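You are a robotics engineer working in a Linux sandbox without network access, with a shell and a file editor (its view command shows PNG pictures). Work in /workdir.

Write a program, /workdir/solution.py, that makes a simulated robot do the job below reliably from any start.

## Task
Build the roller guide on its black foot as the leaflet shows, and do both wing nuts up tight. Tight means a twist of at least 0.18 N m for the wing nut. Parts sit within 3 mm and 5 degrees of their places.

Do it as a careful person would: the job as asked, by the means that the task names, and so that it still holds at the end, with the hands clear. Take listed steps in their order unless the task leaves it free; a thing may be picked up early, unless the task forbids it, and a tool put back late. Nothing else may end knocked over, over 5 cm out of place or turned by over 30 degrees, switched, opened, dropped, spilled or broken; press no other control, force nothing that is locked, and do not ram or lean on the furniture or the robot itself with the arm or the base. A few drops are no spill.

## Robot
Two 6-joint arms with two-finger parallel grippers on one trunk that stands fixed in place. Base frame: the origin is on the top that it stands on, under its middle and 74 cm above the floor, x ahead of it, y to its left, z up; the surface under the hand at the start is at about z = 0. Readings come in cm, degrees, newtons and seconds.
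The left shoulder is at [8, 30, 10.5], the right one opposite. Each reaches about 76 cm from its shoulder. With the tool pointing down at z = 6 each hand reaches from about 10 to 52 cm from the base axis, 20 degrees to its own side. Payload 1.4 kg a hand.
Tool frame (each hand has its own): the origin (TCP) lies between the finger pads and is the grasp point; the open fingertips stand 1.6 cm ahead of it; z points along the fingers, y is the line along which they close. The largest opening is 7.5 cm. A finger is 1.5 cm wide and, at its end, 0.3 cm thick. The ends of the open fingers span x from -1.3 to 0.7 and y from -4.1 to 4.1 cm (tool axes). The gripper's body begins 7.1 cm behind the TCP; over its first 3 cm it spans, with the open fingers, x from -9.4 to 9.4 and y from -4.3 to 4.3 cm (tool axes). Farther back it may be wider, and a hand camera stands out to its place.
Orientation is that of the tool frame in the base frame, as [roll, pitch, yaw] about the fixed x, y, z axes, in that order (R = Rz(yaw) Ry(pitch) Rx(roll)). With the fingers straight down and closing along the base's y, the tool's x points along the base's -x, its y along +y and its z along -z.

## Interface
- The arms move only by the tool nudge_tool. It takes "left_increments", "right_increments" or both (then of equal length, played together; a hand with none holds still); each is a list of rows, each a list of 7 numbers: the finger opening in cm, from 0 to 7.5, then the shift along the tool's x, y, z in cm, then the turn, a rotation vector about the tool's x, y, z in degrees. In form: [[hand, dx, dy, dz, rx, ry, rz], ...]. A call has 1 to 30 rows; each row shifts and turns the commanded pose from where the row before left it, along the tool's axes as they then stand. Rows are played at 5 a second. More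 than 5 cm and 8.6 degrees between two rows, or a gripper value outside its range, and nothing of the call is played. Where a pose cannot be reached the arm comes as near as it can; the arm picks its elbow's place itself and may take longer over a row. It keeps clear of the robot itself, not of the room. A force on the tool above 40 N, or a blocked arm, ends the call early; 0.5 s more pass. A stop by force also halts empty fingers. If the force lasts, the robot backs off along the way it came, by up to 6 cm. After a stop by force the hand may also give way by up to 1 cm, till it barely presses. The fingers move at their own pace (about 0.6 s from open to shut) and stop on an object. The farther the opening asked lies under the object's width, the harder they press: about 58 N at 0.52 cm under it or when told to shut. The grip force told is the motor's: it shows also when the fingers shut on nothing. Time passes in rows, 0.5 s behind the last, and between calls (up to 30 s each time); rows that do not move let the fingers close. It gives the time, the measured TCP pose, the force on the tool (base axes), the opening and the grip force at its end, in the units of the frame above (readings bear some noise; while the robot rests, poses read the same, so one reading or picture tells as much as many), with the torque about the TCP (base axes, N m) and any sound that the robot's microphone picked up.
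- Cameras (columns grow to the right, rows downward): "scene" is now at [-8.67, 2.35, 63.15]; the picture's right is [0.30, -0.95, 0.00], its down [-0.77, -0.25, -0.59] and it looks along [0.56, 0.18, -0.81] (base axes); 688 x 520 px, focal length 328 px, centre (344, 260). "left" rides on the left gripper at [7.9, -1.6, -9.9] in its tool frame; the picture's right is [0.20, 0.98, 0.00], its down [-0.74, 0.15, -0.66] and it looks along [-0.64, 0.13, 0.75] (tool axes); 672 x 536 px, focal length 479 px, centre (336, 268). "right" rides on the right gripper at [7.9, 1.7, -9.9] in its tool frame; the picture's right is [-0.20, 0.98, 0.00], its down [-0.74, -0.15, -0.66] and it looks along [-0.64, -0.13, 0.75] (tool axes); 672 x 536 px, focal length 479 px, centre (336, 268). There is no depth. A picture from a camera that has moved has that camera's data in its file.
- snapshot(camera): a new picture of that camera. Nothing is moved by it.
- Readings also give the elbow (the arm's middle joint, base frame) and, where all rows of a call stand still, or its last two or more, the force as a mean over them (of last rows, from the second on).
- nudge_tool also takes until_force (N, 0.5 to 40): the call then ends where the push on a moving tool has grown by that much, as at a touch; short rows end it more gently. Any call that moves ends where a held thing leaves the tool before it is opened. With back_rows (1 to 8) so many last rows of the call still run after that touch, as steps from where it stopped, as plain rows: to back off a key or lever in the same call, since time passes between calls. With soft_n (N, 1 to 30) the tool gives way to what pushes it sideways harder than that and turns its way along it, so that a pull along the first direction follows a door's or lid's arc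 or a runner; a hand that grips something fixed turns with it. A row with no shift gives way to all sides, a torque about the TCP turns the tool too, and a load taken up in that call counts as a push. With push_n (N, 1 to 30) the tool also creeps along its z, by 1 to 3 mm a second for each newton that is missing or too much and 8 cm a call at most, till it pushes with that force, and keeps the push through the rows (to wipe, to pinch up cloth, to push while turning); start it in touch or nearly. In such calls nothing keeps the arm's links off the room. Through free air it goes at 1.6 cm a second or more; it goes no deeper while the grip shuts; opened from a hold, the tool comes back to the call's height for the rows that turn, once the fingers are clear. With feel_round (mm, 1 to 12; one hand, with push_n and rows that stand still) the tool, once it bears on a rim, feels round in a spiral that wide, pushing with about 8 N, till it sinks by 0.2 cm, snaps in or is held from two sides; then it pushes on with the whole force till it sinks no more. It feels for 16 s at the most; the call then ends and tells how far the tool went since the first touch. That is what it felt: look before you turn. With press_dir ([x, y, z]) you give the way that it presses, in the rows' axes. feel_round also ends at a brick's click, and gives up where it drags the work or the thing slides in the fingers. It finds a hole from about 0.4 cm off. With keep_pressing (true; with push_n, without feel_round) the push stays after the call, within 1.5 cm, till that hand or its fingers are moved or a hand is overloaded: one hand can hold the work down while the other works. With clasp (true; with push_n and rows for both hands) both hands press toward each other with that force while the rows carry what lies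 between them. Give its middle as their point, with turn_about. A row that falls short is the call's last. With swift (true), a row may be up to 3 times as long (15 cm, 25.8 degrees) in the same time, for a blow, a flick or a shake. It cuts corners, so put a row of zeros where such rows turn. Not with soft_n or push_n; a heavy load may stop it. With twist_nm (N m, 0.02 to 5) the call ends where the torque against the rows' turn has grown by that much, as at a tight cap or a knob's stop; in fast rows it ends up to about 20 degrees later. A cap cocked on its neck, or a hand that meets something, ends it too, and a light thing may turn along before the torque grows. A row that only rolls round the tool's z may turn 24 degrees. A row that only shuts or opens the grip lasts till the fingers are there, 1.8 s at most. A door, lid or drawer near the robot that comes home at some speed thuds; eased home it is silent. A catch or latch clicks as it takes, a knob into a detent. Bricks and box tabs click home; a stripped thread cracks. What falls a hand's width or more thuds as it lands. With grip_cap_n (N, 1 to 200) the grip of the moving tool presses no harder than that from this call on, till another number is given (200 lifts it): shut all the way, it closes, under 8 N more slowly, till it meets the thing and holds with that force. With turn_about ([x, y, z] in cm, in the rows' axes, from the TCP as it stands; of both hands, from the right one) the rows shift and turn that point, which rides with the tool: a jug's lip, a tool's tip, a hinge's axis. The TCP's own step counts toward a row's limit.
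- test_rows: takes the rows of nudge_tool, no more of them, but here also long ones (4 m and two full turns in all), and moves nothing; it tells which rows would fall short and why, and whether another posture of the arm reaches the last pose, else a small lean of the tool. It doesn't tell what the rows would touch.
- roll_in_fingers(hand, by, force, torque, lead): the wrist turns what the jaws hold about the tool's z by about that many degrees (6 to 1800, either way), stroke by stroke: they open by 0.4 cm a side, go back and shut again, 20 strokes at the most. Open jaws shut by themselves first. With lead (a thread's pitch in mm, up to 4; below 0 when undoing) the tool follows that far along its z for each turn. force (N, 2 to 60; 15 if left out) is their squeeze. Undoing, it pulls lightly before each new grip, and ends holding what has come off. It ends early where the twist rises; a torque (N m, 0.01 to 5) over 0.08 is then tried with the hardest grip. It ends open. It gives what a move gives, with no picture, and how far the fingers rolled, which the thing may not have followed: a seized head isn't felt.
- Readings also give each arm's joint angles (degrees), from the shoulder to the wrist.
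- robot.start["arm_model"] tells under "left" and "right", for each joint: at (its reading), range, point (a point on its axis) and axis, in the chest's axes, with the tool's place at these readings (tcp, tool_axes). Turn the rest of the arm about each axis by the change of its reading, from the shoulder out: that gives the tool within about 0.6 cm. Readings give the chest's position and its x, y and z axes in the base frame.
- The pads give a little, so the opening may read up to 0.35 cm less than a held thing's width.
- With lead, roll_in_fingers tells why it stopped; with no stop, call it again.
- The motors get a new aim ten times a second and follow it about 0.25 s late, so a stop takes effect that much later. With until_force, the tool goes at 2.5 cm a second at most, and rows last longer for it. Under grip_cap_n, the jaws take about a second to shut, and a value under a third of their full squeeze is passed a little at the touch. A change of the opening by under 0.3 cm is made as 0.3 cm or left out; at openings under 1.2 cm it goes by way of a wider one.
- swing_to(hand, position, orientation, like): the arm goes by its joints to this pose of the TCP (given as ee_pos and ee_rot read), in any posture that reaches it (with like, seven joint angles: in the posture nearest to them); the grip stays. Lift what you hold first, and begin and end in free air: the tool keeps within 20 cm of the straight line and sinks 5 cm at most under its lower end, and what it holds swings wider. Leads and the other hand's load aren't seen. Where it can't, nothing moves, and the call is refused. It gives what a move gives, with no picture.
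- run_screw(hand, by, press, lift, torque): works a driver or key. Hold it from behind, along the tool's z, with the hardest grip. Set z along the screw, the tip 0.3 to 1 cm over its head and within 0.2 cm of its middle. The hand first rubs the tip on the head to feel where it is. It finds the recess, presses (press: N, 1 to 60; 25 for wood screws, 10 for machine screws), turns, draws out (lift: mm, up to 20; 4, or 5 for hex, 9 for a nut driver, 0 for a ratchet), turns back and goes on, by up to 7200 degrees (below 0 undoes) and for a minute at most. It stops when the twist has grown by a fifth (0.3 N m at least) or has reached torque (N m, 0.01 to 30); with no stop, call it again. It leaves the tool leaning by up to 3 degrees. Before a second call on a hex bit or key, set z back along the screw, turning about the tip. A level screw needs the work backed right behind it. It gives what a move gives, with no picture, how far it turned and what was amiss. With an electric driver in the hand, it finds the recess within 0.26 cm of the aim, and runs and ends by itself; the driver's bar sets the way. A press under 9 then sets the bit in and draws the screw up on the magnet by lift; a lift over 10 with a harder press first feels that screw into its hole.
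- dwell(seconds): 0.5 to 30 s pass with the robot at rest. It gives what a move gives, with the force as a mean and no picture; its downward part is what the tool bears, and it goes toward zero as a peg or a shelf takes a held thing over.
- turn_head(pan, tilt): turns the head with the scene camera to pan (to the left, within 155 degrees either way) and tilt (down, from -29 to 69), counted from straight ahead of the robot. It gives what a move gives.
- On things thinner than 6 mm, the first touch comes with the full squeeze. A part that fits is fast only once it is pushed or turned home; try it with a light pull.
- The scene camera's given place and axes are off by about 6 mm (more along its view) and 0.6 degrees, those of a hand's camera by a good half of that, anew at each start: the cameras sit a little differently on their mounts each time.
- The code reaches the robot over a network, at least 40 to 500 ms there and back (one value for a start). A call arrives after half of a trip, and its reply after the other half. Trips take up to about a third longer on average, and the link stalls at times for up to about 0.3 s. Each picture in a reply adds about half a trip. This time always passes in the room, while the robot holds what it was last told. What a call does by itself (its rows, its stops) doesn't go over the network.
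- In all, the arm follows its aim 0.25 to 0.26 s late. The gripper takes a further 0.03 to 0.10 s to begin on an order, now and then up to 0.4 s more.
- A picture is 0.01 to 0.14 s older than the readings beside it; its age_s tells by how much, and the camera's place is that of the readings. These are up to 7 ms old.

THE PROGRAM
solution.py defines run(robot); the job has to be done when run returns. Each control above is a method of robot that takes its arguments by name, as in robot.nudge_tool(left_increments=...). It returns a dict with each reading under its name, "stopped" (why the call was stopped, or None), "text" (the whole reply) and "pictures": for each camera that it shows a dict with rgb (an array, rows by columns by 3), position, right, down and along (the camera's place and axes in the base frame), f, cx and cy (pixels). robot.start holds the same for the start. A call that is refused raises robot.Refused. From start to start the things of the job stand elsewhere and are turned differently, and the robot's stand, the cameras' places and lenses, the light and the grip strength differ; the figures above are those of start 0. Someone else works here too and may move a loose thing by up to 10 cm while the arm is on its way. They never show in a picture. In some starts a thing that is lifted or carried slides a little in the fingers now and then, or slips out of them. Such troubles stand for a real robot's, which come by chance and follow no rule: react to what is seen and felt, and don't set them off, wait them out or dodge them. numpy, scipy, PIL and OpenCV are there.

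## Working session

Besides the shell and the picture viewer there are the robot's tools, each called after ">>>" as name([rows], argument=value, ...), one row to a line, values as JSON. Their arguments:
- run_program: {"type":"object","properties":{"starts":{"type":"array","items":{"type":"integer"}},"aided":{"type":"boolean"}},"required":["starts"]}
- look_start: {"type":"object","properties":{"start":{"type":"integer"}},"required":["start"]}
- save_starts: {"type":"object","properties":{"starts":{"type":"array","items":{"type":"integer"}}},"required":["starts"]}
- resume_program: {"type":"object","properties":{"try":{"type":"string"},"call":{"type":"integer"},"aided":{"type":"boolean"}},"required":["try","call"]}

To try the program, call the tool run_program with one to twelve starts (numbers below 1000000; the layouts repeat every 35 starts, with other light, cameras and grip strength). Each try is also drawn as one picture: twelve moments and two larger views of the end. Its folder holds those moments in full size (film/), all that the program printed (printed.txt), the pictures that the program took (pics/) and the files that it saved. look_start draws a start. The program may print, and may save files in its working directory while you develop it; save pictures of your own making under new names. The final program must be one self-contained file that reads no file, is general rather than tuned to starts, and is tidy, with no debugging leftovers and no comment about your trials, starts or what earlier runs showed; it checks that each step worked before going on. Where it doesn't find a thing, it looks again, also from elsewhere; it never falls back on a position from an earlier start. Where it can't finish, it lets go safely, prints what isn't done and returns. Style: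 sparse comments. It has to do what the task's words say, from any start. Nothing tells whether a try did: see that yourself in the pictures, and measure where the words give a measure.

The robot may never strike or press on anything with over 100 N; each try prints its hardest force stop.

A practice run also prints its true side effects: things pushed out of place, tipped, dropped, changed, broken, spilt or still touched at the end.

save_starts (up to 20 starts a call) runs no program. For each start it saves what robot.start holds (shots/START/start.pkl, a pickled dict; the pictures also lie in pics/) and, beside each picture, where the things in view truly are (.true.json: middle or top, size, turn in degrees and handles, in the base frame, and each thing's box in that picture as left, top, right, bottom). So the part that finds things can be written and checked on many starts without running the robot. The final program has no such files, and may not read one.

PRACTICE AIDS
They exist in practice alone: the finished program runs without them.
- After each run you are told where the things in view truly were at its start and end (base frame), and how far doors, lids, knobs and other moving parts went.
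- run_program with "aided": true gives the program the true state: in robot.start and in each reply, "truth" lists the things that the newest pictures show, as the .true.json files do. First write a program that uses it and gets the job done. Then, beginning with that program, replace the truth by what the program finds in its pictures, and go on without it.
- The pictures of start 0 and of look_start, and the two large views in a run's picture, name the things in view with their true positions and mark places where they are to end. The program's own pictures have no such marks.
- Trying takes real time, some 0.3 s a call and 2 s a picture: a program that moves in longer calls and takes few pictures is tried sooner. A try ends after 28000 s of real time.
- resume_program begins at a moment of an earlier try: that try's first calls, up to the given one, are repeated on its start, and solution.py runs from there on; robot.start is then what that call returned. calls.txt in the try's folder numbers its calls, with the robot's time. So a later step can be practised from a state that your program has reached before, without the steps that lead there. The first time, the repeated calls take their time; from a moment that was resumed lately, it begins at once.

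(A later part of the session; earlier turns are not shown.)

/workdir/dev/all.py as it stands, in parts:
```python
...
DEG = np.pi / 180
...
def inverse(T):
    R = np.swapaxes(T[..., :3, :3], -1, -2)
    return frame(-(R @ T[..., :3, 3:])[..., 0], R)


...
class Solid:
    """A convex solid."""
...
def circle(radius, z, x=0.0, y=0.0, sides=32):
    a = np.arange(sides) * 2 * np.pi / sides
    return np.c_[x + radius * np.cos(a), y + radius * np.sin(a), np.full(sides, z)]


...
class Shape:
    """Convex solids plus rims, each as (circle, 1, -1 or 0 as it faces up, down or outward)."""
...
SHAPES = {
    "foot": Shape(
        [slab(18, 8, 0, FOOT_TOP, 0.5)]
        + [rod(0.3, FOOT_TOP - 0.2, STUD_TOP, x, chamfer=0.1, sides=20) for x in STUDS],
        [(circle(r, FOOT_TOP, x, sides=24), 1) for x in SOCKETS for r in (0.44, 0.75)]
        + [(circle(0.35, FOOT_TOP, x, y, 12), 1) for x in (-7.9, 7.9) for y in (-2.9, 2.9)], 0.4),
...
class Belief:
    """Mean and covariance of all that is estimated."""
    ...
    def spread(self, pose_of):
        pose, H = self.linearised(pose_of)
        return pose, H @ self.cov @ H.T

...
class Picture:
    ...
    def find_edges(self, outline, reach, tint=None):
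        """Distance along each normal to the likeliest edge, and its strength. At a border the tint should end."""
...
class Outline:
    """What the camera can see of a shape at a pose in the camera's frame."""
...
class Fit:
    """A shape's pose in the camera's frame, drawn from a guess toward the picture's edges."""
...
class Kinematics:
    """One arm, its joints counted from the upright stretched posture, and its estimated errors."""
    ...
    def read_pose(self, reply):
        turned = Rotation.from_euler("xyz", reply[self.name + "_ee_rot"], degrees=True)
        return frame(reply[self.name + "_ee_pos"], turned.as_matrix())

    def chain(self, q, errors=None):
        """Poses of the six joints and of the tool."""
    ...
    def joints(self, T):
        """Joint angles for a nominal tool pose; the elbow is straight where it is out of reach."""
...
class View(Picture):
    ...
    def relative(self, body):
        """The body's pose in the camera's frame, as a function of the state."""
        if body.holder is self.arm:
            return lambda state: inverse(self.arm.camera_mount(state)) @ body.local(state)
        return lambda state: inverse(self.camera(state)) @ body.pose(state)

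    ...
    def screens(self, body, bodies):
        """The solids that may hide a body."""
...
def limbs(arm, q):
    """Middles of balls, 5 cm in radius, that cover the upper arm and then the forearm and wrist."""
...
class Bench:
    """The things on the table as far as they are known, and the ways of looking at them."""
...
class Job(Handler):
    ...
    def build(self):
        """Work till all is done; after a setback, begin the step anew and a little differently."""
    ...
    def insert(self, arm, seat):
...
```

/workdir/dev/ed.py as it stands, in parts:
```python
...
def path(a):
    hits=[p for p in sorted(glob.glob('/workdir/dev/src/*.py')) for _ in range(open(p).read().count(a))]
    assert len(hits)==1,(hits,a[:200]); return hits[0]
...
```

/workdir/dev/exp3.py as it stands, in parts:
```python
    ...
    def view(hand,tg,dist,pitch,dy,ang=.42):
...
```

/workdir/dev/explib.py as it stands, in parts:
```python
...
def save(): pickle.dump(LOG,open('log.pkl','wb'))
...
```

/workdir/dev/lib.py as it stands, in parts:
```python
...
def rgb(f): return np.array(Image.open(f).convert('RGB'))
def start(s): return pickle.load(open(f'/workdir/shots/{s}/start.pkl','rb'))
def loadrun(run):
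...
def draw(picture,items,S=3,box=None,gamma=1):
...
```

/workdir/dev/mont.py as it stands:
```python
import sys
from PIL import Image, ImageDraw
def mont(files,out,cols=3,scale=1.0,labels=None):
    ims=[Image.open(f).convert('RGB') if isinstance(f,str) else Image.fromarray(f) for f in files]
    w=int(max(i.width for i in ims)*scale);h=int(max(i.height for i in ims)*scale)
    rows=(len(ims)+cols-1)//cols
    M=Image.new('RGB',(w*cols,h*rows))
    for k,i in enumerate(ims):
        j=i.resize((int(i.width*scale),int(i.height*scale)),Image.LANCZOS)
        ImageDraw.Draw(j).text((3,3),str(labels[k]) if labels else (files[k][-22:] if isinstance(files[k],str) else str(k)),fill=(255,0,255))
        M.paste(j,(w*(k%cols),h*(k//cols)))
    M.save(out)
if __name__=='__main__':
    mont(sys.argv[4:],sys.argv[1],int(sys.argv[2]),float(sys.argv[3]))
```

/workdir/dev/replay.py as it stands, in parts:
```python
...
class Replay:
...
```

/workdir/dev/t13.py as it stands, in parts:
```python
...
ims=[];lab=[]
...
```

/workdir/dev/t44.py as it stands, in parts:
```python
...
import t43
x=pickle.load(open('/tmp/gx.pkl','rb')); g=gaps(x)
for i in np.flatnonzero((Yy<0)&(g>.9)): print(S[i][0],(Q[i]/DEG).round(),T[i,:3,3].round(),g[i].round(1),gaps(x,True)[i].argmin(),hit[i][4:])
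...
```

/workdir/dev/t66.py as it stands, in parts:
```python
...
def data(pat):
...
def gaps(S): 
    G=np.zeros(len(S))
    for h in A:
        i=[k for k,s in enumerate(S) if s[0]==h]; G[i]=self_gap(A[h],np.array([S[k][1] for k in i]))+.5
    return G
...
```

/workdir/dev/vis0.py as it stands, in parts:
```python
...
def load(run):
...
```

View /tmp/g.png

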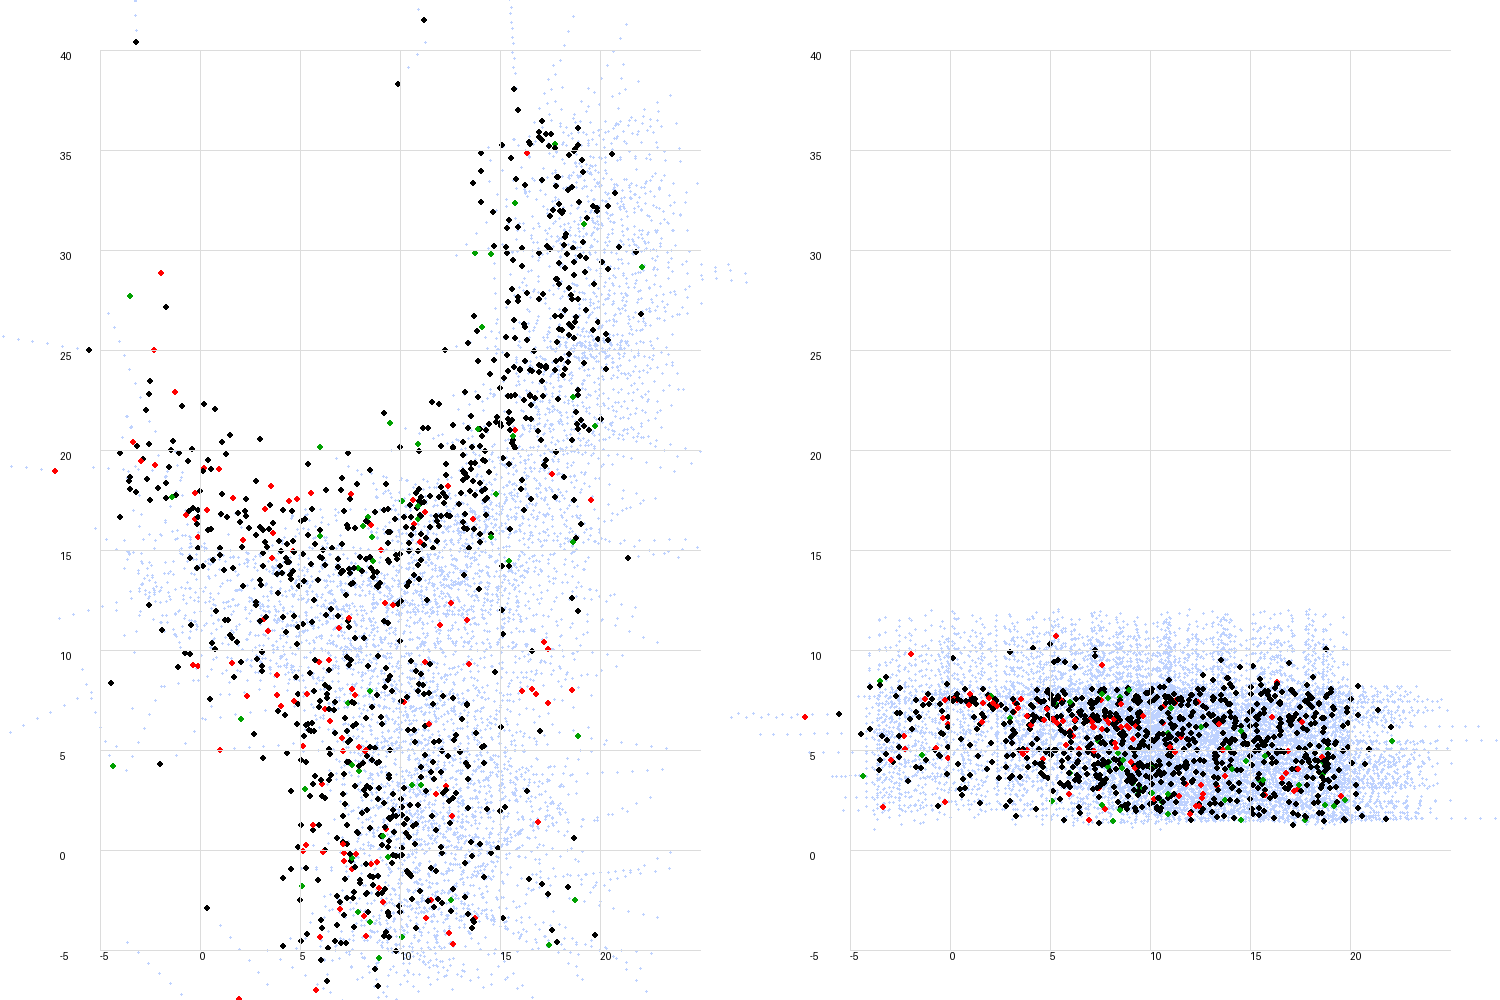

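```bash
cd /workdir; grep -v "   aim" runs/026_start32/say.txt | awk '$1>=285 && $1<=335' | cut -c1-170 | head -70; echo; grep -v "   aim" runs/026_start33/say.txt | awk '$1>=235 && $1<=275' | cut -c1-170 | head -60
```

```text
286  637    see bush 0.87/128/0.3 [ 0.   0.  -0.  -0.1  0.1 -0. ] 
286  637    see foot 0.84/1567/1.7 [-0.2 -0.1  0.  -0.  -0.  -0. ] 
286  637    see axle 0.94/80/0.2 [ 0. -0. -0. -0. -0.  0.] 
286  637    miss [ 0.3  0.2 37.9 -0.2 -0.3]
289  642    see foot 0.88/1082/2.7 [-0.2  0.3  0.  -0.  -0.  -0.1] 
289  642    see bush 0.93/209/0.6 [0.2 0.2 0.1 0.1 0.1 0. ] 
289  642 TRUE bush [-0.   0.   3.3] tilt 0 yaw 123.0 foot [36.9, 30.7] -33.00
289  642 plan bush [74.458 34.043  1.4  ] left cost 12.7 tilt 50 goal [33.592 32.615  4.006]
291  657    see board 0.00/0/0.0 [0. 0. 0. 0. 0. 0.] 
291  657    see stand 0.00/0/0.0 [0. 0. 0. 0. 0. 0.] 
291  657    see axle 0.15/213/3.0 [0. 0. 0. 0. 0. 0.] 
291  657    see bush 0.74/233/1.2 [ 9.2  5.9  0.  -0.   0.   0. ] 
291  657 replan left cost 18.5 tilt 50 goal [33.529 32.576  4.006]
295  674    see bush 0.93/282/1.7 [-1.8 -1.2  0.  -0.  -0.  -0. ] 
295  674 at grasp [-5.045  2.506 -0.429]
299  682    see bush 0.92/279/2.4 [-0.5 -0.4 -0.   0.   0.   0. ] 
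299  682 at grasp [-4.059  0.545 -1.506]
303  689    see bush 0.91/283/0.9 [-0.5 -0.1  0.  -0.  -0.  -0. ] 
303  689 at grasp [-5.747  0.475 -0.755]
304  691 shut 1.27 [-6.61 -1.01  0.32]
305  694 STOP stopped in row 8 (left hand): the force on the tool passed its limit at 40 N (the readings
305  694 SETBACK the left arm was stopped: stopped in row 8 (left hand): the force on the tool passed its limit at 40 N (the readings are from after the stop); the comman
309  705    see bush 0.92/228/1.6 [-1.5 -0.1 -0.2 -0.5 -0.6 -0. ] 
309  705    see foot 0.87/730/2.1 [-0.   0.2  0.   0.   0.  -0. ] 
309  705    see axle 0.93/195/1.1 [-0.4  0.2  0.1  0.2  0.7 -0. ] 
309  705    miss [ 3.4  2.9 73.5 -0.  -0.4]
311  708    see bush 0.93/229/0.5 [-0.2 -0.   0.1 -0.1 -0.2  0. ] 
311  708    see foot 0.88/740/3.1 [ 0.2 -0.4  0.   0.   0.   0.1] 
311  708    see axle 0.96/224/0.6 [-0.1  0.1  0.   0.1  0.2 -0. ] 
311  708    miss [-0.8 -0.3 67.3  1.8  1.7]
314  717 sunk [0. 0.] [ 0.7 -0.4 49.5 -1.1 -0.8] [-1.04 -1.02  0.35]
316  719    see bush 0.91/229/0.4 [-0.1 -0.   0.   0.  -0.1  0. ] 
316  719    see foot 0.86/1409/3.0 [ 0.5  0.6  0.  -0.  -0.   0.2] 
316  719    see axle 0.58/120/0.2 [ 0. -0. -0. -0.  0. -0.] 
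316  719    miss [-1.3 -0.8 39.5  0.3  0.1]
319  724    see foot 0.88/639/2.9 [-0.4  0.3 -0.  -0.  -0.  -0. ] 
319  724    see bush 0.92/78/0.9 [0.4 0.1 0.2 0.  0.1 0. ] 
319  724 TRUE bush [3.55 0.04 3.3 ] tilt 0 yaw 28.0 foot [36.9, 30.7] -33.00
319  724 plan roller [25.781  9.529  1.3  ] left cost 0.1 tilt 0 goal [39.528 28.617  3.435]
321  728    see tray 0.76/496/1.8 [-4.9  3.7  0.   0.1  0.   2.2] 
321  728    see spacer 0.16/180/1.5 [0. 0. 0. 0. 0. 0.] 
321  728    see spacer 0.00/0/0.0 [0. 0. 0. 0. 0. 0.] 
321  728    see spacer 0.00/0/0.0 [0. 0. 0. 0. 0. 0.] 
321  728    see roller 0.81/477/1.2 [-6.9 -0.1 -0.  -0.  -0.1  0. ] 
321  728 replan left cost 0.1 tilt 0 goal [39.607 28.603  3.433]
323  733    see roller 0.86/619/4.7 [-0.1 -0.4 -0.  -0.1 -0.1  0. ] 
323  733 at grasp [ 2.688  0.648 -0.185]
324  735 shut 3.05 [-0.06  0.26  3.05]
326  737    see roller 0.82/517/1.7 [ 0.6 -0.4  0.1 -1.2 -1.6 -0. ] 
326  737 in hand [ 2.662 -2.464  0.69  -1.487 -1.894 -0.024]
328  742    see roller 0.82/517/0.5 [ 0.   0.  -0.   0.1 -0.  -0. ] 
328  742    see foot 0.96/517/2.3 [ 0.4 -0.2 -0.  -0.  -0.   0. ] 
328  742    see axle 0.00/0/0.0 [0. 0. 0. 0. 0. 0.] 
328  742    miss [-0.8 -0.7 75.  -0.2  0.4]
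330  746    see roller 0.87/522/1.5 [-0.   0.1 -0.1  0.2  0.2 -0. ] 
330  746    see foot 0.90/530/2.7 [ 0.  -0.5 -0.  -0.  -0.   0. ] 
330  746    see axle 0.00/0/0.0 [0. 0. 0. 0. 0. 0.] 
330  746    miss [-0.9 -0.9 69.6  3.5  2.1]
333  756 sunk [0. 0.] [ 0.6  0.1 45.3 -0.7 -0.1] [-3.39 -0.05  3.71]
335  758    see roller 0.92/521/1.9 [-0.1  0.1 -0.1  0.2  0.3 -0. ] 
335  758    see foot 0.97/550/2.2 [-0.2  0.3  0.  -0.   0.  -0.1] 
335  758    see axle 0.00/0/0.0 [0. 0. 0. 0. 0. 0.] 
335  758    miss [ 0.2 -1.2 69.  -0.7 -0.1]

236  431    see bush 0.60/143/1.0 [-1.8 -0.5  1.  -0.6  3.8  0.7] DRIFT 0.10
236  431    see foot 0.92/1360/4.6 [ 0.2  0.3 -0.   0.  -0.  -0. ] 
236  431    see axle 0.43/34/0.8 [0. 0. 0. 0. 0. 0.] 
236  431    miss [ 0.9 -0.5 77.6  0.  -3.4]
238  433    see bush 0.76/158/4.7 [-10.4  -1.6   2.5  -2.9  26.7   4.9] DRIFT 0.10
238  433    see foot 0.84/1392/4.6 [ 0.  -0.7  0.   0.  -0.   0.1] 
238  433    see axle 0.00/0/0.0 [0. 0. 0. 0. 0. 0.] 
238  433    miss [ -3.4  10.   74.    6.2 -25.8]
242  444 sunk [0. 0.] [  2.2   0.1  49.6  -7.3 -19.2] [-0.06  0.23  1.26]
244  447    see bush 0.77/163/0.7 [-0.2  0.  -0.  -0.   0.8  0.2] 
244  447    see foot 0.54/1270/2.7 [ 1.8  2.3 -0.   0.  -0.1 -0.4] DRIFT 0.25
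244  447    see axle 0.00/0/0.0 [0. 0. 0. 0. 0. 0.] 
244  447    miss [-16.6   1.2  82.5   3.8  -1.3]
246  450    see bush 0.84/151/1.8 [-2.9 -0.2 -0.  -0.5  9.6  1.3] DRIFT 0.10
246  450    see foot 0.88/1266/3.1 [ 0.4 -2.7 -0.   0.1 -0.2  0.3] DRIFT 0.25
246  450    see axle 0.00/0/0.0 [0. 0. 0. 0. 0. 0.] 
246  450    miss [-14.5   7.3  85.5   8.6 -10.8]
248  451    see bush 0.81/148/0.8 [-0.2  0.   0.1  0.1  0.7 -0.2] 
248  451    see foot 0.85/979/3.3 [-0.1 -0.3 -0.   0.  -0.1 -0. ] 
248  451    see axle 0.95/34/0.6 [ 0.  -0.1 -0.1  0.4  0.1 -0. ] 
248  451    miss [-19.5   8.6  94.   16.   -9.2]
258  474 STOP stopped in row 21 (left hand): the arm was blocked (forearm on something outside); the com
258  474 SETBACK the left arm was stopped: stopped in row 21 (left hand): the arm was blocked (forearm on something outside); the commanded pose is now the measured one
261  481    see bush 0.84/150/0.7 [-0.   0.  -0.1  0.1  0.6 -0.3] 
261  481    see foot 0.85/790/2.6 [-1.   0.1  0.  -0.   0.1  0.1] 
261  481    see tray 0.54/467/2.2 [0. 0. 0. 0. 0. 0.] 
261  481    see nut 0.67/324/0.3 [ 3.1 -1.3  0.  -0.   0.  -0.7] 
261  481    see nut 0.00/0/0.0 [0. 0. 0. 0. 0. 0.] 
261  481    see spacer 0.14/190/0.1 [0. 0. 0. 0. 0. 0.] 
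261  481    see spacer 0.09/74/0.1 [0. 0. 0. 0. 0. 0.] 
261  481    see spacer 0.00/0/0.0 [0. 0. 0. 0. 0. 0.] 
262  485 set down [26.67   9.338  0.581] [ 0.29 -1.16  3.93]
264  488 SETBACK the bush has to be taken anew
265  490 plan bush [25.468 10.055  0.7  ] left cost 5.5 tilt 55 goal [35.916 22.539  4.028]
267  494    see foot 0.86/727/2.8 [-0.5  0.2 -0.  -0.1  0.1  0. ] 
267  494    see tray 0.47/617/1.7 [0. 0. 0. 0. 0. 0.] 
267  494    see nut 0.00/0/0.0 [0. 0. 0. 0. 0. 0.] 
267  494    see spacer 0.24/170/0.4 [0. 0. 0. 0. 0. 0.] 
267  494    see spacer 0.24/151/0.2 [0. 0. 0. 0. 0. 0.] 
267  494    see spacer 0.00/0/0.0 [0. 0. 0. 0. 0. 0.] 
267  494    see bush 0.90/205/0.9 [ 0.   0.5 -0.9  3.6 -0.   0. ] 
267  494 replan left cost 5.4 tilt 55 goal [35.835 22.645  4.02 ]
269  498    see bush 0.85/197/1.7 [-0.  -0.  -0.1  0.1 -0.   0. ] 
269  498 at grasp [1.779 1.679 0.153]
270  499 shut 1.27 [ 0.28 -0.43  2.35]
272  501    see bush 0.98/94/0.7 [ 0.2  0.  -0.3  0.2 -0.6  0. ] 
272  501 in hand [-1.313  0.022 -2.038  0.2   -0.169  0.008]
274  508    see bush 0.96/94/0.6 [ 0.   0.  -0.   0.1  0.  -0. ] 
274  508    see foot 0.91/1217/3.0 [-0.3  0.1  0.   0.  -0.   0.2] 
274  508    see axle 0.00/0/0.0 [0. 0. 0. 0. 0. 0.] 
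274  508    miss [ 2.6 -1.7 76.9 -0.4  0. ]
```

```bash
cd /workdir/dev; cat > t67.py <<'E'
from lib import *
for run,ns,stf in (('026_start32',(302,304,305,306,307),'state289'),('026_start33',(247,249,250,251,252,253,254,255,256,257,258,259,260,262),None)):
    L=pickle.load(open(f'/workdir/runs/{run}/log.pkl','rb')); arm=Kinematics(dict(L[0],pictures=start(int(run[9:]))['pictures']),'left',Belief())
    for d in L:
        if d['n'] in ns and d['call']!='snapshot':
            q=arm.joints(arm.read_pose(d)); print(d['n'],d['call'],len(d['kw'].get('left_increments',[])),d['left_ee_pos'],d['left_ee_rot'],(q/DEG).round(1),d['left_contact_force'],'lowest limb',limbs(arm,q)[4:,2].min().round(1),d['stopped'])
E
python t67.py; ls /workdir/runs/026_start33/film
```

```text
302 nudge_tool 7 [74.53, 35.24, 6.5] [-179.7, 58.7, 178.5] [ 5.7 62.2 27.9 31.4  6.4  3.7] [-1.9, -0.3, 0.8] lowest limb 18.7 None
304 nudge_tool 1 [74.49, 35.25, 6.38] [-179.7, 58.6, 178.6] [ 5.7 62.2 28.2 31.2  6.3  3.7] [-6.0, -1.2, 0.6] lowest limb 18.7 None
305 nudge_tool 8 [74.28, 35.15, 8.88] [-179.4, 57.4, 178.7] [ 5.6 63.9 18.2 40.6  6.4  3.8] [4.7, 0.3, -0.8] lowest limb 18.3 stopped in row 8 (left hand): the force on the tool passed its limit at 40 N (the readings are from after the stop); the commanded pose is now the measured one
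306 swing_to 0 [74.12, 35.09, 7.86] [-179.2, 56.2, 178.9] [ 5.6 64.6 18.3 41.   6.3  3.7] [7.8, 1.2, -0.9] lowest limb 18.1 None
307 nudge_tool 9 [74.03, 35.09, 14.56] [179.5, 61.8, 177.8] [ 5.6 59.1 17.8 41.5  6.4  3.7] [12.2, 2.1, 2.5] lowest limb 19.6 None
247 nudge_tool 8 [34.7, 20.41, 10.69] [159.8, -80.6, 70.3] [-52.   36.3 100.6  96.  -75.3  33. ] [5.8, 3.0, 9.3] lowest limb 4.1 None
249 swing_to 0 [34.81, 20.35, 10.93] [155.6, -80.1, 74.6] [-51.8  35.9 100.1  96.1 -75.3  32.9] [0.4, -2.4, -1.3] lowest limb 4.5 None
250 nudge_tool 7 [35.36, 19.97, 12.37] [-178.3, -84.2, 45.4] [-51.6  35.5 100.6 100.1 -79.5  33.5] [-0.4, -1.1, -0.2] lowest limb 4.7 None
251 nudge_tool 7 [36.02, 19.22, 13.16] [-132.5, -84.6, -3.8] [-51.6  34.8 101.4  99.8 -83.5  37.8] [0.6, -1.9, -2.5] lowest limb 4.9 None
252 nudge_tool 7 [35.47, 19.94, 11.71] [-177.6, -83.4, 44.5] [-51.6  35.  101.5  95.5 -79.3  37.8] [0.7, -1.8, -1.9] lowest limb 4.5 None
253 nudge_tool 7 [35.97, 19.23, 12.91] [-132.0, -84.1, -3.9] [-51.7  35.2 101.2  99.8 -82.9  37.9] [0.2, -1.1, 0.4] lowest limb 4.7 None
254 nudge_tool 7 [36.61, 18.27, 13.51] [-107.1, -83.0, -32.1] [-51.8  34.  102.   96.5 -86.6  44.2] [0.6, -0.8, -2.1] lowest limb 5.0 None
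255 nudge_tool 7 [36.19, 18.98, 12.1] [-152.6, -84.6, 16.2] [-51.7  34.4 102.   92.1 -82.8  43.8] [-0.2, 0.0, -0.6] lowest limb 4.6 None
256 nudge_tool 7 [35.76, 19.58, 10.91] [-179.4, -82.3, 45.7] [-51.7  34.5 102.   89.3 -78.9  43.7] [-0.8, -3.2, -0.1] lowest limb 4.5 None
257 nudge_tool 7 [36.08, 19.14, 12.32] [-142.2, -84.2, 5.7] [-51.7  33.9 102.6  92.8 -83.   44. ] [0.7, 2.0, 1.0] lowest limb 4.7 None
258 nudge_tool 25 [36.8, 18.21, 12.59] [-113.4, -79.6, -22.6] [-51.7  36.9  98.6 100.3 -82.7  43.5] [0.3, 1.4, 1.9] lowest limb 4.5 stopped in row 21 (left hand): the arm was blocked (forearm on something outside); the commanded pose is now the measured one
259 swing_to 0 [36.81, 18.24, 12.63] [-113.5, -79.7, -22.3] [-51.7  37.1  98.4 101.1 -82.6  42.7] [0.3, 0.1, -0.2] lowest limb 4.5 None
260 nudge_tool 30 [24.34, 10.32, 6.48] [-174.8, -2.3, 138.3] [-43.5  12.3  91.5  78.3   5.3  -1.8] [-0.6, 0.3, -0.1] lowest limb 22.6 None
262 nudge_tool 12 [24.39, 10.35, 2.34] [-174.5, -2.6, 138.4] [-43.2  15.5  97.5  69.4   5.6  -1.6] [0.6, -1.2, 3.7] lowest limb 18.4 None
00_0s.png
01_47s.png
02_102s.png
03_145s.png
04_231s.png
05_365s.png
06_555s.png
07_725s.png
08_894s.png
09_1050s.png
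10_1298s.png
11_1547s.png
```

```bash
cd /workdir/dev; grep -l "least_squares\|minimize" t4*.py; cat > t68.py <<'E'
from t66 import *
from scipy.optimize import least_squares
free,hit=[sum(x,[]) for x in zip(data('023'),data('032'))]
def prep(S):
    out=[]
    for h,a in A.items():
        q=np.array([s[1] for s in S if s[0]==h]); ch=a.chain(q); sg=1 if h=='left' else -1
        out.append(dict(tool=ch[6],wrist=ch[4],upper=inverse(ch[1]),fore=limbs(a,q)[...,7:14,:],base=np.tile(a.base,(len(q),1)),sg=np.full(len(q),sg)))
    return {k:np.concatenate([o[k] for o in out]) for k in out[0]}
G=gaps(free); free=[s for s,g in zip(free,G) if g<1.8]; print(len(free),len(hit),A['left'].base,A['left'].nominal_mount[:3,3])
F,H=prep(free),prep(hit)
pickle.dump((F,H),open('/tmp/gd.pkl','wb'))
E
python t68.py
```

```text
t42.py
t43.py
t45.py
8516 2428 [ 6.01 30.01  6.39] [  7.882  -1.744 -10.035]
```

```bash
cd /workdir/dev; cat > t69.py <<'E'
import pickle,numpy as np,sys
from scipy.optimize import least_squares
np.set_printoptions(precision=2,suppress=True,linewidth=200)
F,H=pickle.load(open('/tmp/gd.pkl','rb'))
F={k:v[::2] for k,v in F.items()}
pairs=[(-0.1, 3.8, 0.5, 1.8), (0.2, 5.6, -5.1, 1.8), (-3.6, 2.3, -4.8, 4.9), (-8.2, 5.3, -6.2, 2.3)]
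single=[(-2.6, -10, 5.3), (-4.6, -8.4, 6.2), (-4.4, -18.4, 4.8)]
cam=[(8.67,2.09,-10.8,2.2)]; wr=[(-7.7,1.9,3.3)]
pole=[(3,2.8,-12.7,39.3,1.3),(-.6,0,-.6,-1,5.5)]
base=[(-.2,0,-6.4,-.2,0,4.3,4.9),(.4,-7.6,-3.4,.4,7.6,-3.4,3.2)]
upper=[(-.7,-1.4,-.1,1.5,3.6),(-.1,1.5,-4.2,25.7,3.7)]
groups=[np.array(g,float) for g in (pairs,single,cam,wr,pole,base,upper)]
def unpack(x):
    out=[];k=0
    for g in groups: out.append(x[k:k+g.size].reshape(g.shape)); k+=g.size
    return out
def ap(T,p): return p@np.swapaxes(T[...,:3,:3],-1,-2)+T[...,None,:3,3]
def near(P,r,caps):
    out=[]
    for c in caps:
        a,b,R=c[:3],c[3:6],c[6]; s=b-a; o=P-a; t=np.clip(o@s/(s@s),0,1); d=o-t[...,None]*s
        out.append(np.sqrt((d*d).sum(-1))-R-r)
    return np.concatenate(out,1)
def flat(c): return np.c_[c[:,0],0*c[:,0],c[:,1],c[:,2],0*c[:,0],c[:,3],c[:,4]]
def allg(x,D):
    pairs,single,cam,wr,pole,base,upper=unpack(x)
    B=np.vstack([pairs,pairs*(1,-1,1,1),np.insert(single,1,0,1)])
    c=np.where(D['sg'][:,None,None]>0,ap(D['tool'],cam[:,:3]*(1,-1,1)),ap(D['tool'],cam[:,:3]))
    P=np.concatenate([ap(D['tool'],B[:,:3]),c,ap(D['wrist'],np.insert(wr[:,:2],1,0,1))],1); r=np.r_[B[:,3],cam[:,3],wr[:,2]]
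    b=D['base'][:,None]
    return np.concatenate([near(P,r,flat(pole)),near(P-b,r,base),near(P-b*(1,-1,1),r,base),near(ap(D['upper'],P),r,flat(upper)),near(D['fore'],4.5,flat(pole))],1)
def g(x,D,k=12):
    a=allg(x,D); m=a.min(1); return m if k is None else m-np.log(np.exp(-k*(a-m[:,None])).sum(1))/k
x0=np.concatenate([g_.ravel() for g_ in groups]); 
def res(x): return np.r_[g(x,H),np.minimum(g(x,F)-.15,0),.15*(x-x0)]
def rep(x): h=g(x,H,None); print('hit',np.percentile(h,[1,5,25,50,75,95,99]),'sd %.2f'%h.std(),'free',np.percentile(g(x,F,None),[0,.3,1,5]),flush=True)
rep(x0)
x=least_squares(res,x0,loss='soft_l1',f_scale=.3,max_nfev=14).x; rep(x)
for a in unpack(x): print(a.round(1).tolist())
pickle.dump(x,open('/tmp/gx.pkl','wb'))
h=g(x,H,None); w=allg(x,H).argmin(1); nb=13
for k in np.unique(w):
    if (w==k).sum()>25: print('cap',k//nb,'ball',k%nb,(w==k).sum(),'%.2f %.2f'%(h[w==k].mean(),h[w==k].std()))
E
time python t69.py
```

```text
hit [-0.6  -0.24  0.12  0.32  0.51  0.84  1.13] sd 0.34 free [-1.47 -0.44 -0.25  0.2 ]
hit [-0.61 -0.38 -0.14  0.02  0.2   0.5   0.77] sd 0.28 free [-1.04 -0.45 -0.26  0.09]
[[-0.2, 3.6, 0.1, 2.4], [-0.0, 5.4, -5.3, 2.3], [-3.8, 3.4, -5.3, 4.2], [-8.3, 5.2, -6.4, 2.6]]
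[[-2.2, -9.0, 4.9], [-4.6, -8.4, 6.2], [-3.7, -20.7, 3.5]]
[[8.8, 2.0, -11.0, 2.4]]
[[-7.1, 1.6, 3.9]]
[[2.7, 3.9, -12.5, 39.7, 1.1], [0.1, 2.7, -0.1, -1.1, 4.3]]
[[-0.5, -1.3, 0.6, 0.4, 0.5, 3.7, 4.7], [0.2, -7.4, -2.8, 0.2, 7.5, -3.2, 3.2]]
[[0.5, -1.7, 1.2, 1.0, 2.5], [-0.1, 2.4, -4.8, 25.6, 3.7]]
cap 0 ball 0 33 0.07 0.31
cap 0 ball 3 91 0.12 0.34
cap 0 ball 4 31 0.09 0.34
cap 0 ball 6 26 -0.01 0.32
cap 0 ball 7 115 0.07 0.32
cap 0 ball 9 55 0.02 0.38
cap 0 ball 11 160 0.06 0.34
cap 0 ball 12 40 0.15 0.41
cap 1 ball 0 88 0.00 0.27
cap 1 ball 4 142 0.03 0.25
cap 3 ball 0 102 0.04 0.36
cap 3 ball 4 97 0.04 0.35
cap 6 ball 0 99 0.02 0.19
cap 6 ball 1 164 0.01 0.15
cap 6 ball 2 79 -0.02 0.14
cap 6 ball 4 81 0.01 0.18
cap 6 ball 5 144 0.03 0.16
cap 6 ball 6 70 -0.02 0.15
cap 6 ball 11 34 0.16 0.28
cap 7 ball 11 340 0.02 0.22
real	0m33.682s
user	0m32.187s
sys	0m2.869s
```

```bash
cd /workdir/dev; cat t48.py; ls /tmp/ins | head; ls /tmp/ins | wc -l; sed -n 1,60p t55.py; cat t57.py | head -50
```

```text
"""t48.py run n...: expected outlines over the pictures taken at those calls"""
from replay import *
import replay
run=sys.argv[1]; ns=list(map(int,sys.argv[2:]))
R=Replay(run,max(ns)+1); replay.PROXY=R; replay.say=lambda *a:None
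import lib; lib.Outline=Outline
_look=Bench.look; fs=[]
def look(self,arm):
    v=_look(self,arm)
    if R.n in ns:
        st=self.belief.mean; items=[(b.shape,v.relative(b)(st),v.screens(b,self.bodies)) for b in self.bodies]
        items=[i for i in items if Outline(v,*i).length>10]
        im=draw(v,items,1.3,(0,0,*v.size)); f=f'/tmp/v{R.n}.png'; Image.fromarray(im).save(f); fs.append(f)
        print(R.n,(arm.q/DEG).round(),arm.pose()[:3,3].round(1)); pickle.dump(dumps((self,arm,v)),open(f'/tmp/v{R.n}.pkl','wb'))
    return v
Bench.look=look
j=Job(R)
try: j.build()
except (End,Setback) as e: pass
mont('/tmp/m.png',2,1,fs) if 0 else os.system('python mont.py /tmp/m.png 2 1 '+' '.join(fs))
026_start0.pkl
026_start10.pkl
026_start12.pkl
026_start14.pkl
026_start15.pkl
026_start17.pkl
026_start21.pkl
026_start3.pkl
026_start30.pkl
026_start32.pkl
12
"""replay a run; at each insertion check keep (job, view, seat) and the truth -> /tmp/ins/RUN.pkl"""
from replay import *
import replay,lib,zlib
run=sys.argv[1]; R=Replay(run); replay.PROXY=R
out=[]; cur={}
_look=Bench.look
def look(self,arm):
    v=_look(self,arm)
    if arm.load and cur.get('seat'): cur['pre']=(R.n,zlib.compress(dumps((self,arm)),1))
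    return v
Bench.look=look
_ins=Job.insert
def ins(self,arm,seat):
    cur['seat']=seat; cur['k']=0; cur['job']=self,arm; cur['pics']=[]
    try: return _ins(self,arm,seat)
    finally: cur.clear()
Job.insert=ins
def say(*a):
    if a[0]=='   miss' and cur: cur['pics'].append(cur['pre'])
    if a[0]=='sunk':
        j,arm=cur['job']
        out.append(dict(n=R.n,k=cur['k'],seat=tuple(cur['seat']),pics=cur['pics'][-2:],q=arm.q.copy(),truth=R.L[R.n].get('truth'),job=zlib.compress(dumps((j,arm)),1),hand=arm.name)); cur['k']+=1
replay.say=say
j=Job(R)
try: j.build()
except (End,Setback,R.Refused) as e: pass
os.makedirs('/tmp/ins',exist_ok=True); pickle.dump(out,open('/tmp/ins/%s.pkl'%os.path.basename(run),'wb')); print(run,len(out),R.n,len(R.L))
from t56 import *
import replay
replay.say=lambda *a:None
def cases(pred,first=True):
    for f in sorted(glob.glob('/tmp/ins/*.pkl')):
        run='/workdir/runs/'+os.path.basename(f)[:-4]; L=P=None
        for e in pickle.load(open(f,'rb')):
            if (e['k'] and first) or not pred(e,run): continue
            if L is None: L,P=loadrun(run); P={p['n']:p for p in P}
            yield run,e,L,P
def at_pic(e,P,i=-1):
    n,b=e['pics'][i]; j,arm=un(b); d=P[n]; v=View(dict(d,rgb=rgb(d['file'])),arm,arm.opening); return n,j,arm,v
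def check(j,arm,v,seat):
    j.check_load(arm,v); j.check_foot(v)
    for pin in j.pins(seat): j.track(v,pin)
if __name__=='__main__':
    for run,e,L,P in cases(lambda e,run:e['hand']=='right' and e['seat'][0]!='nut'):
        seat=Seat(*e['seat']); n,j,arm,v=at_pic(e,P); check(j,arm,v,seat)
        d=error(dict(truth=L[n]['truth']),j,arm); j2,a2=un(e['job'])
        print(run[18:],e['n'],seat.kind,'pic',d.round(1),'sunk',error(e,j2,a2).round(1),'q',(arm.q/DEG).round(),'dq',((a2.q-arm.q)/DEG).round(1),'hand',arm.load.local()[:3,3].round(2),'mount',(j.belief.mean[arm.mount]*[10,10,10,57,57,57]).round(1))
```

```bash
cd /workdir/dev; cat replay.py | head -60; cat > t70.py <<'E'
"""collect nut views"""
from replay import *
import replay
run=sys.argv[1]; R=Replay(run); replay.PROXY=R; replay.say=lambda *a:None
out=[]; _t=Bench.track; L,P=loadrun(run); P={p['n']:p for p in P}
def track(self,view,body,*a,**k):
    fit=_t(self,view,body,*a,**k)
    if body.kind=='nut' and fit.score>.5:
        e,c=self.belief.spread(view.relative(body))
        out.append(dict(file=P[R.n]['file'],data={k:v for k,v in P[R.n].items() if k in('position','right','down','along','f','cx','cy')},pose=e,cov=c,score=fit.score,where='hand' if body.holder is view.arm else 'stud' if body.holder else 'table',screens=[(s.corners,T) for s,T in view.screens(body,self.bodies)]))
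    return fit
Bench.track=track
j=Job(R)
try: j.build()
except (End,Setback,R.Refused) as e: pass
pickle.dump(out,open('/tmp/nut_%s.pkl'%os.path.basename(run),'wb')); print(run,len(out))
E
export OMP_NUM_THREADS=1; (python t70.py /workdir/runs/026_start3; python t70.py /workdir/runs/026_start30) & (python t70.py /workdir/runs/026_start4; python t70.py /workdir/runs/026_start14); wait
```

```text
"""Replays a run's logged replies through the code that made it."""
import glob,sys,pickle,os
src=os.environ.get('SRC','/workdir/dev/src')
from lib import *
exec(compile(''.join(open(f).read() for f in sorted(glob.glob(src+'/*.py'))),src+'/all','exec'))
exec(open('/workdir/dev/debug.py').read())
for _k, _v in list(globals().items()):
    if isinstance(_v, type): setattr(sys.modules['job'], _k, _v)
class End(Exception):pass
class Replay:
    class Refused(Exception):pass
    def __init__(s,run,stop=10**9):
        s.L,P=loadrun(run); s.start=s.L[0]; s.n=0; s.files={p['n']:p['file'] for p in P}; s.truth=s.start.get('truth'); s.stop=stop; s.time=0
    def __getattr__(s,name):
        if name.startswith('__'): raise AttributeError
        def call(**kw):
            if s.n+1>=min(len(s.L),s.stop+1): raise End
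            s.n+=1; d=s.L[s.n]
            if d['call']!=name: print('DIVERGED',s.n,name,d['call']); raise End
            if 'refused' in d: raise s.Refused(d['refused'])
            if d.get('truth'): s.truth=d['truth']
            return dict(d,pictures={c:dict(p,rgb=rgb(s.files[s.n])) for c,p in d['pictures'].items()})
        return call
class P_(pickle.Pickler):
    def persistent_id(s,o): return 'robot' if isinstance(o,Replay) else None
def dumps(o):
    import io; b=io.BytesIO(); P_(b).dump(o); return b.getvalue()
def loads(b):
    import io,lib; return lib._U(io.BytesIO(b)).load()
/workdir/runs/026_start3 38
/workdir/runs/026_start4 44
/workdir/runs/026_start30 46
/workdir/runs/026_start14 40
```

```bash
cd /workdir/dev; cat > t71.py <<'E'
from lib import *
def load():
    D=sum((pickle.load(open(f,'rb')) for f in sorted(glob.glob('/tmp/nut_*.pkl'))),[])
    for d in D: d['screens']=[(Solid(c),T) for c,T in d['screens']]
    return D
def picture(d): return Picture(dict(d['data'],rgb=rgb(d['file'])))
if __name__=='__main__':
    D=load(); rng=np.random.default_rng(1); ims=[]
    for w,n in(('table',5),('hand',2),('stud',5)):
        S=[d for d in D if d['where']==w]; print(w,len(S),np.mean([d['score'] for d in S]))
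        for k in rng.choice(len(S),n,replace=False):
            d=S[k]; ims.append(cv2.resize(draw(picture(d),[(SHAPES['nut'],d['pose'],d['screens'])],380,gamma=.8),(380,380)))
    Image.fromarray(np.vstack([np.hstack(ims[i:i+4]) for i in(0,4,8)])).save('/tmp/m.png')
E
python t71.py
```

```text
table 30 0.6904107837010209
hand 34 0.6922270958491599
stud 104 0.6596155279839452
```

View /tmp/m.png

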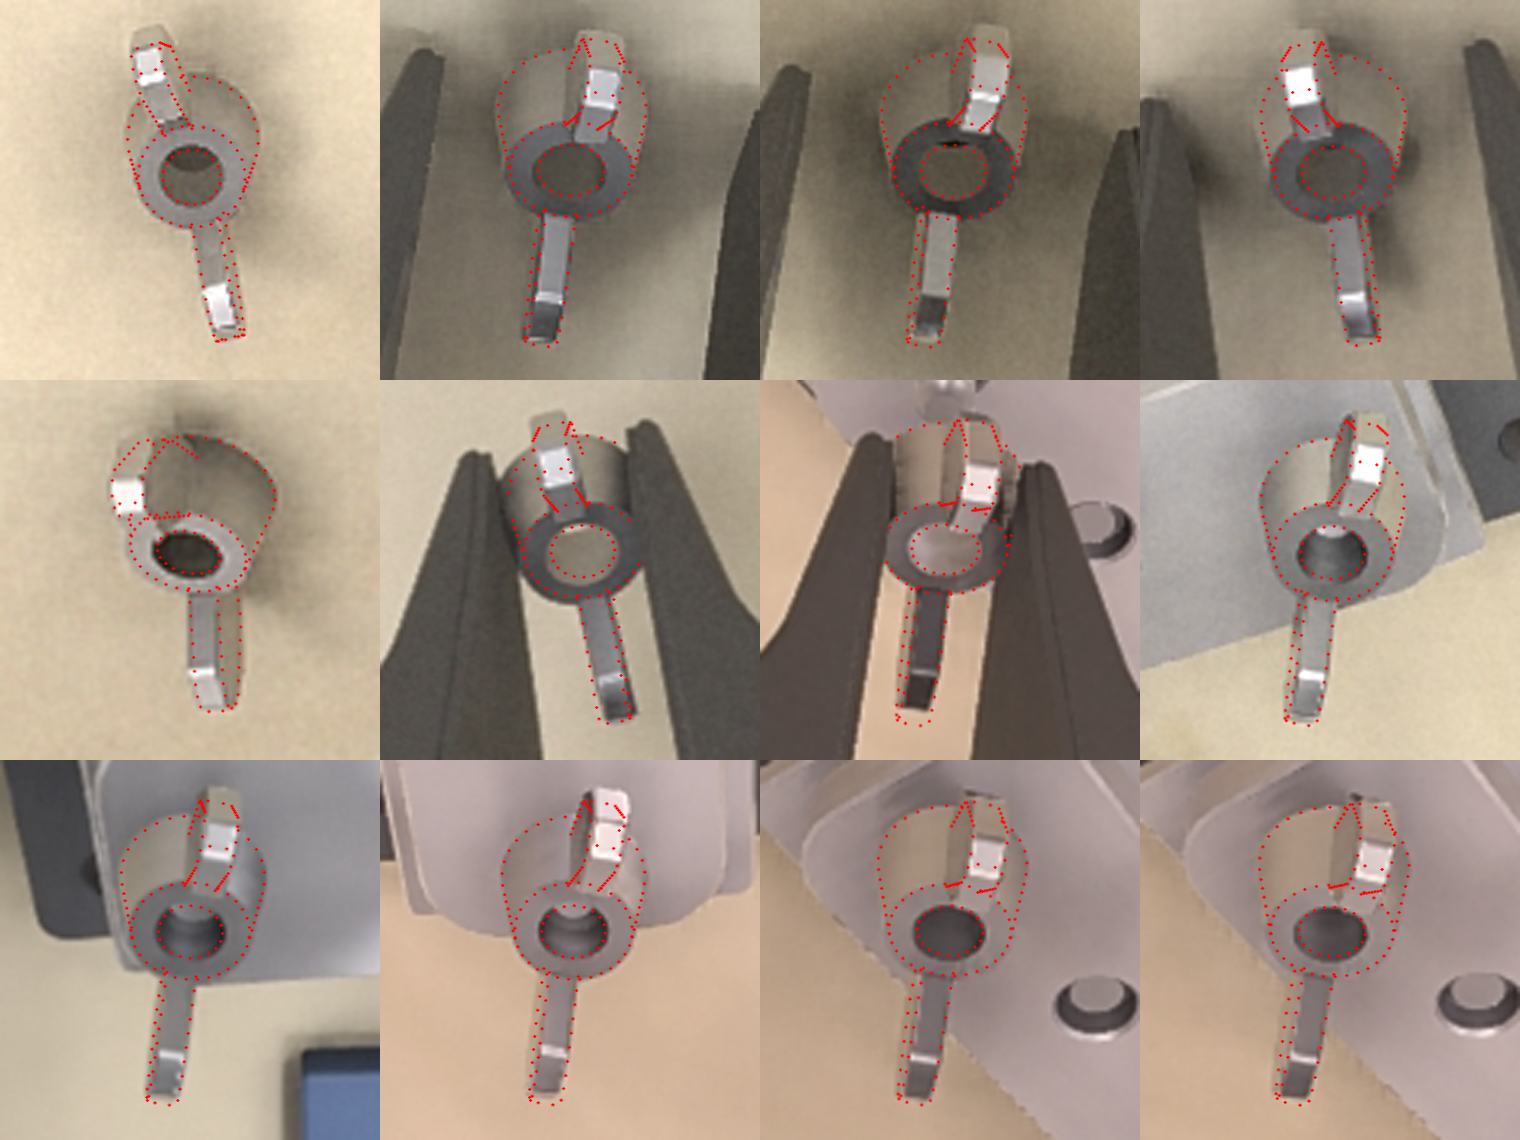

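```bash
cd /workdir/dev; cat > t72.py <<'E'
from t71 import *
import time
D=load(); rng=np.random.default_rng(0); S=[]
for w,n in(('table',26),('hand',8),('stud',14)):
    A=[d for d in D if d['where']==w]; S+=[A[k] for k in rng.choice(len(A),n,replace=False)]
for d in S: d['pic']=picture(d); d['pic'].rgb=d['pic'].colour=None; d['cov']=d['cov']+np.diag(np.square([.02,.02,.01,.004,.004,.02])); d['screens']=d['screens'][:11]
def shape(p):
    r0,r1,h,hole,t=p[:5]; prof=p[5:].reshape(-1,2)
    return Shape([Solid(circle(r0,0),circle(r1,h))]+[Solid([(s*x,y,z) for x,z in prof for y in(-t,t)]) for s in(1,-1)],[(circle(hole,h,sides=20),1)],.15,3)
def score(p,refit=False):
    sh=shape(p); out=[]
    for d in S:
        if refit: d['fit']=Fit(d['pic'],sh,d['pose'],d['cov'],d['screens'],reaches=(3,2)).pose
        o=Outline(d['pic'],sh,d['fit'],[] if d['where']!='hand' else d['screens']); dist,st=d['pic'].find_edges(o,2.5)
        out.append((np.exp(-(dist/1.3)**2)*np.clip(st-.3,0,1))@o.weights/o.length)
    return np.mean(out)
p=np.array([.7,.55,.9,.3,.14, .45,.1,.45,.85,1.2,1.65,1.45,1.7,1.6,1.45,1.25,.65]); t0=time.time()
for it,step in enumerate((.08,.08,.05,.05,.03,.03,.02,.015,.015)):
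    best=score(p,True); print(it,'%.3f'%best,p.round(2).tolist(),round(time.time()-t0),flush=True)
    for k in range(len(p)):
        for s in(1,-1):
            moved=False
            while True:
                q=p.copy(); q[k]+=s*step*(.35 if k in(0,1,3,4) else 1)
                if q[5::2].max()>1.62 or q[6::2].max()>1.72 or q[6::2].min()<0: break
                v=score(q)
                if v<=best+1e-4: break
                p,best,moved=q,v,True
            if moved: break
print(score(p,True),p.round(2).tolist())
sh=shape(p); ims=[cv2.resize(draw(picture(d),[(sh,d['fit'],d['screens'])],380,gamma=.8),(380,380)) for d in S[::4]]
Image.fromarray(np.vstack([np.hstack(ims[i:i+4]) for i in(0,4,8)])).save('/tmp/m.png')
E
export OMP_NUM_THREADS=1; timeout 550 python t72.py
```

```text
0 0.617 [0.7, 0.55, 0.9, 0.3, 0.14, 0.45, 0.1, 0.45, 0.85, 1.2, 1.65, 1.45, 1.7, 1.6, 1.45, 1.25, 0.65] 0
1 0.761 [0.73, 0.58, 0.9, 0.33, 0.14, 0.45, 0.02, 0.45, 0.85, 1.12, 1.65, 1.37, 1.7, 1.6, 1.45, 1.41, 0.65] 3
2 0.780 [0.73, 0.58, 0.9, 0.33, 0.14, 0.69, 0.02, 0.45, 0.85, 0.96, 1.65, 1.37, 1.7, 1.6, 1.45, 1.41, 0.65] 5
3 0.780 [0.73, 0.58, 0.9, 0.33, 0.14, 0.69, 0.02, 0.45, 0.85, 0.96, 1.65, 1.37, 1.7, 1.6, 1.45, 1.41, 0.65] 8
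4 0.780 [0.73, 0.58, 0.9, 0.33, 0.14, 0.69, 0.02, 0.45, 0.85, 0.96, 1.65, 1.37, 1.7, 1.6, 1.45, 1.41, 0.65] 10
5 0.788 [0.73, 0.58, 0.9, 0.34, 0.14, 0.69, 0.02, 0.48, 0.88, 0.93, 1.62, 1.34, 1.7, 1.6, 1.45, 1.41, 0.65] 13
6 0.788 [0.73, 0.58, 0.9, 0.34, 0.14, 0.69, 0.02, 0.48, 0.88, 0.93, 1.62, 1.34, 1.7, 1.6, 1.45, 1.41, 0.65] 15
7 0.794 [0.73, 0.58, 0.9, 0.33, 0.15, 0.71, 0.02, 0.48, 0.88, 0.91, 1.6, 1.36, 1.68, 1.6, 1.45, 1.41, 0.65] 18
8 0.794 [0.73, 0.58, 0.9, 0.33, 0.15, 0.71, 0.02, 0.48, 0.88, 0.91, 1.61, 1.36, 1.68, 1.6, 1.45, 1.41, 0.65] 21
0.794409218719915 [0.73, 0.58, 0.9, 0.33, 0.15, 0.71, 0.01, 0.48, 0.88, 0.91, 1.61, 1.36, 1.68, 1.6, 1.45, 1.41, 0.65]
```

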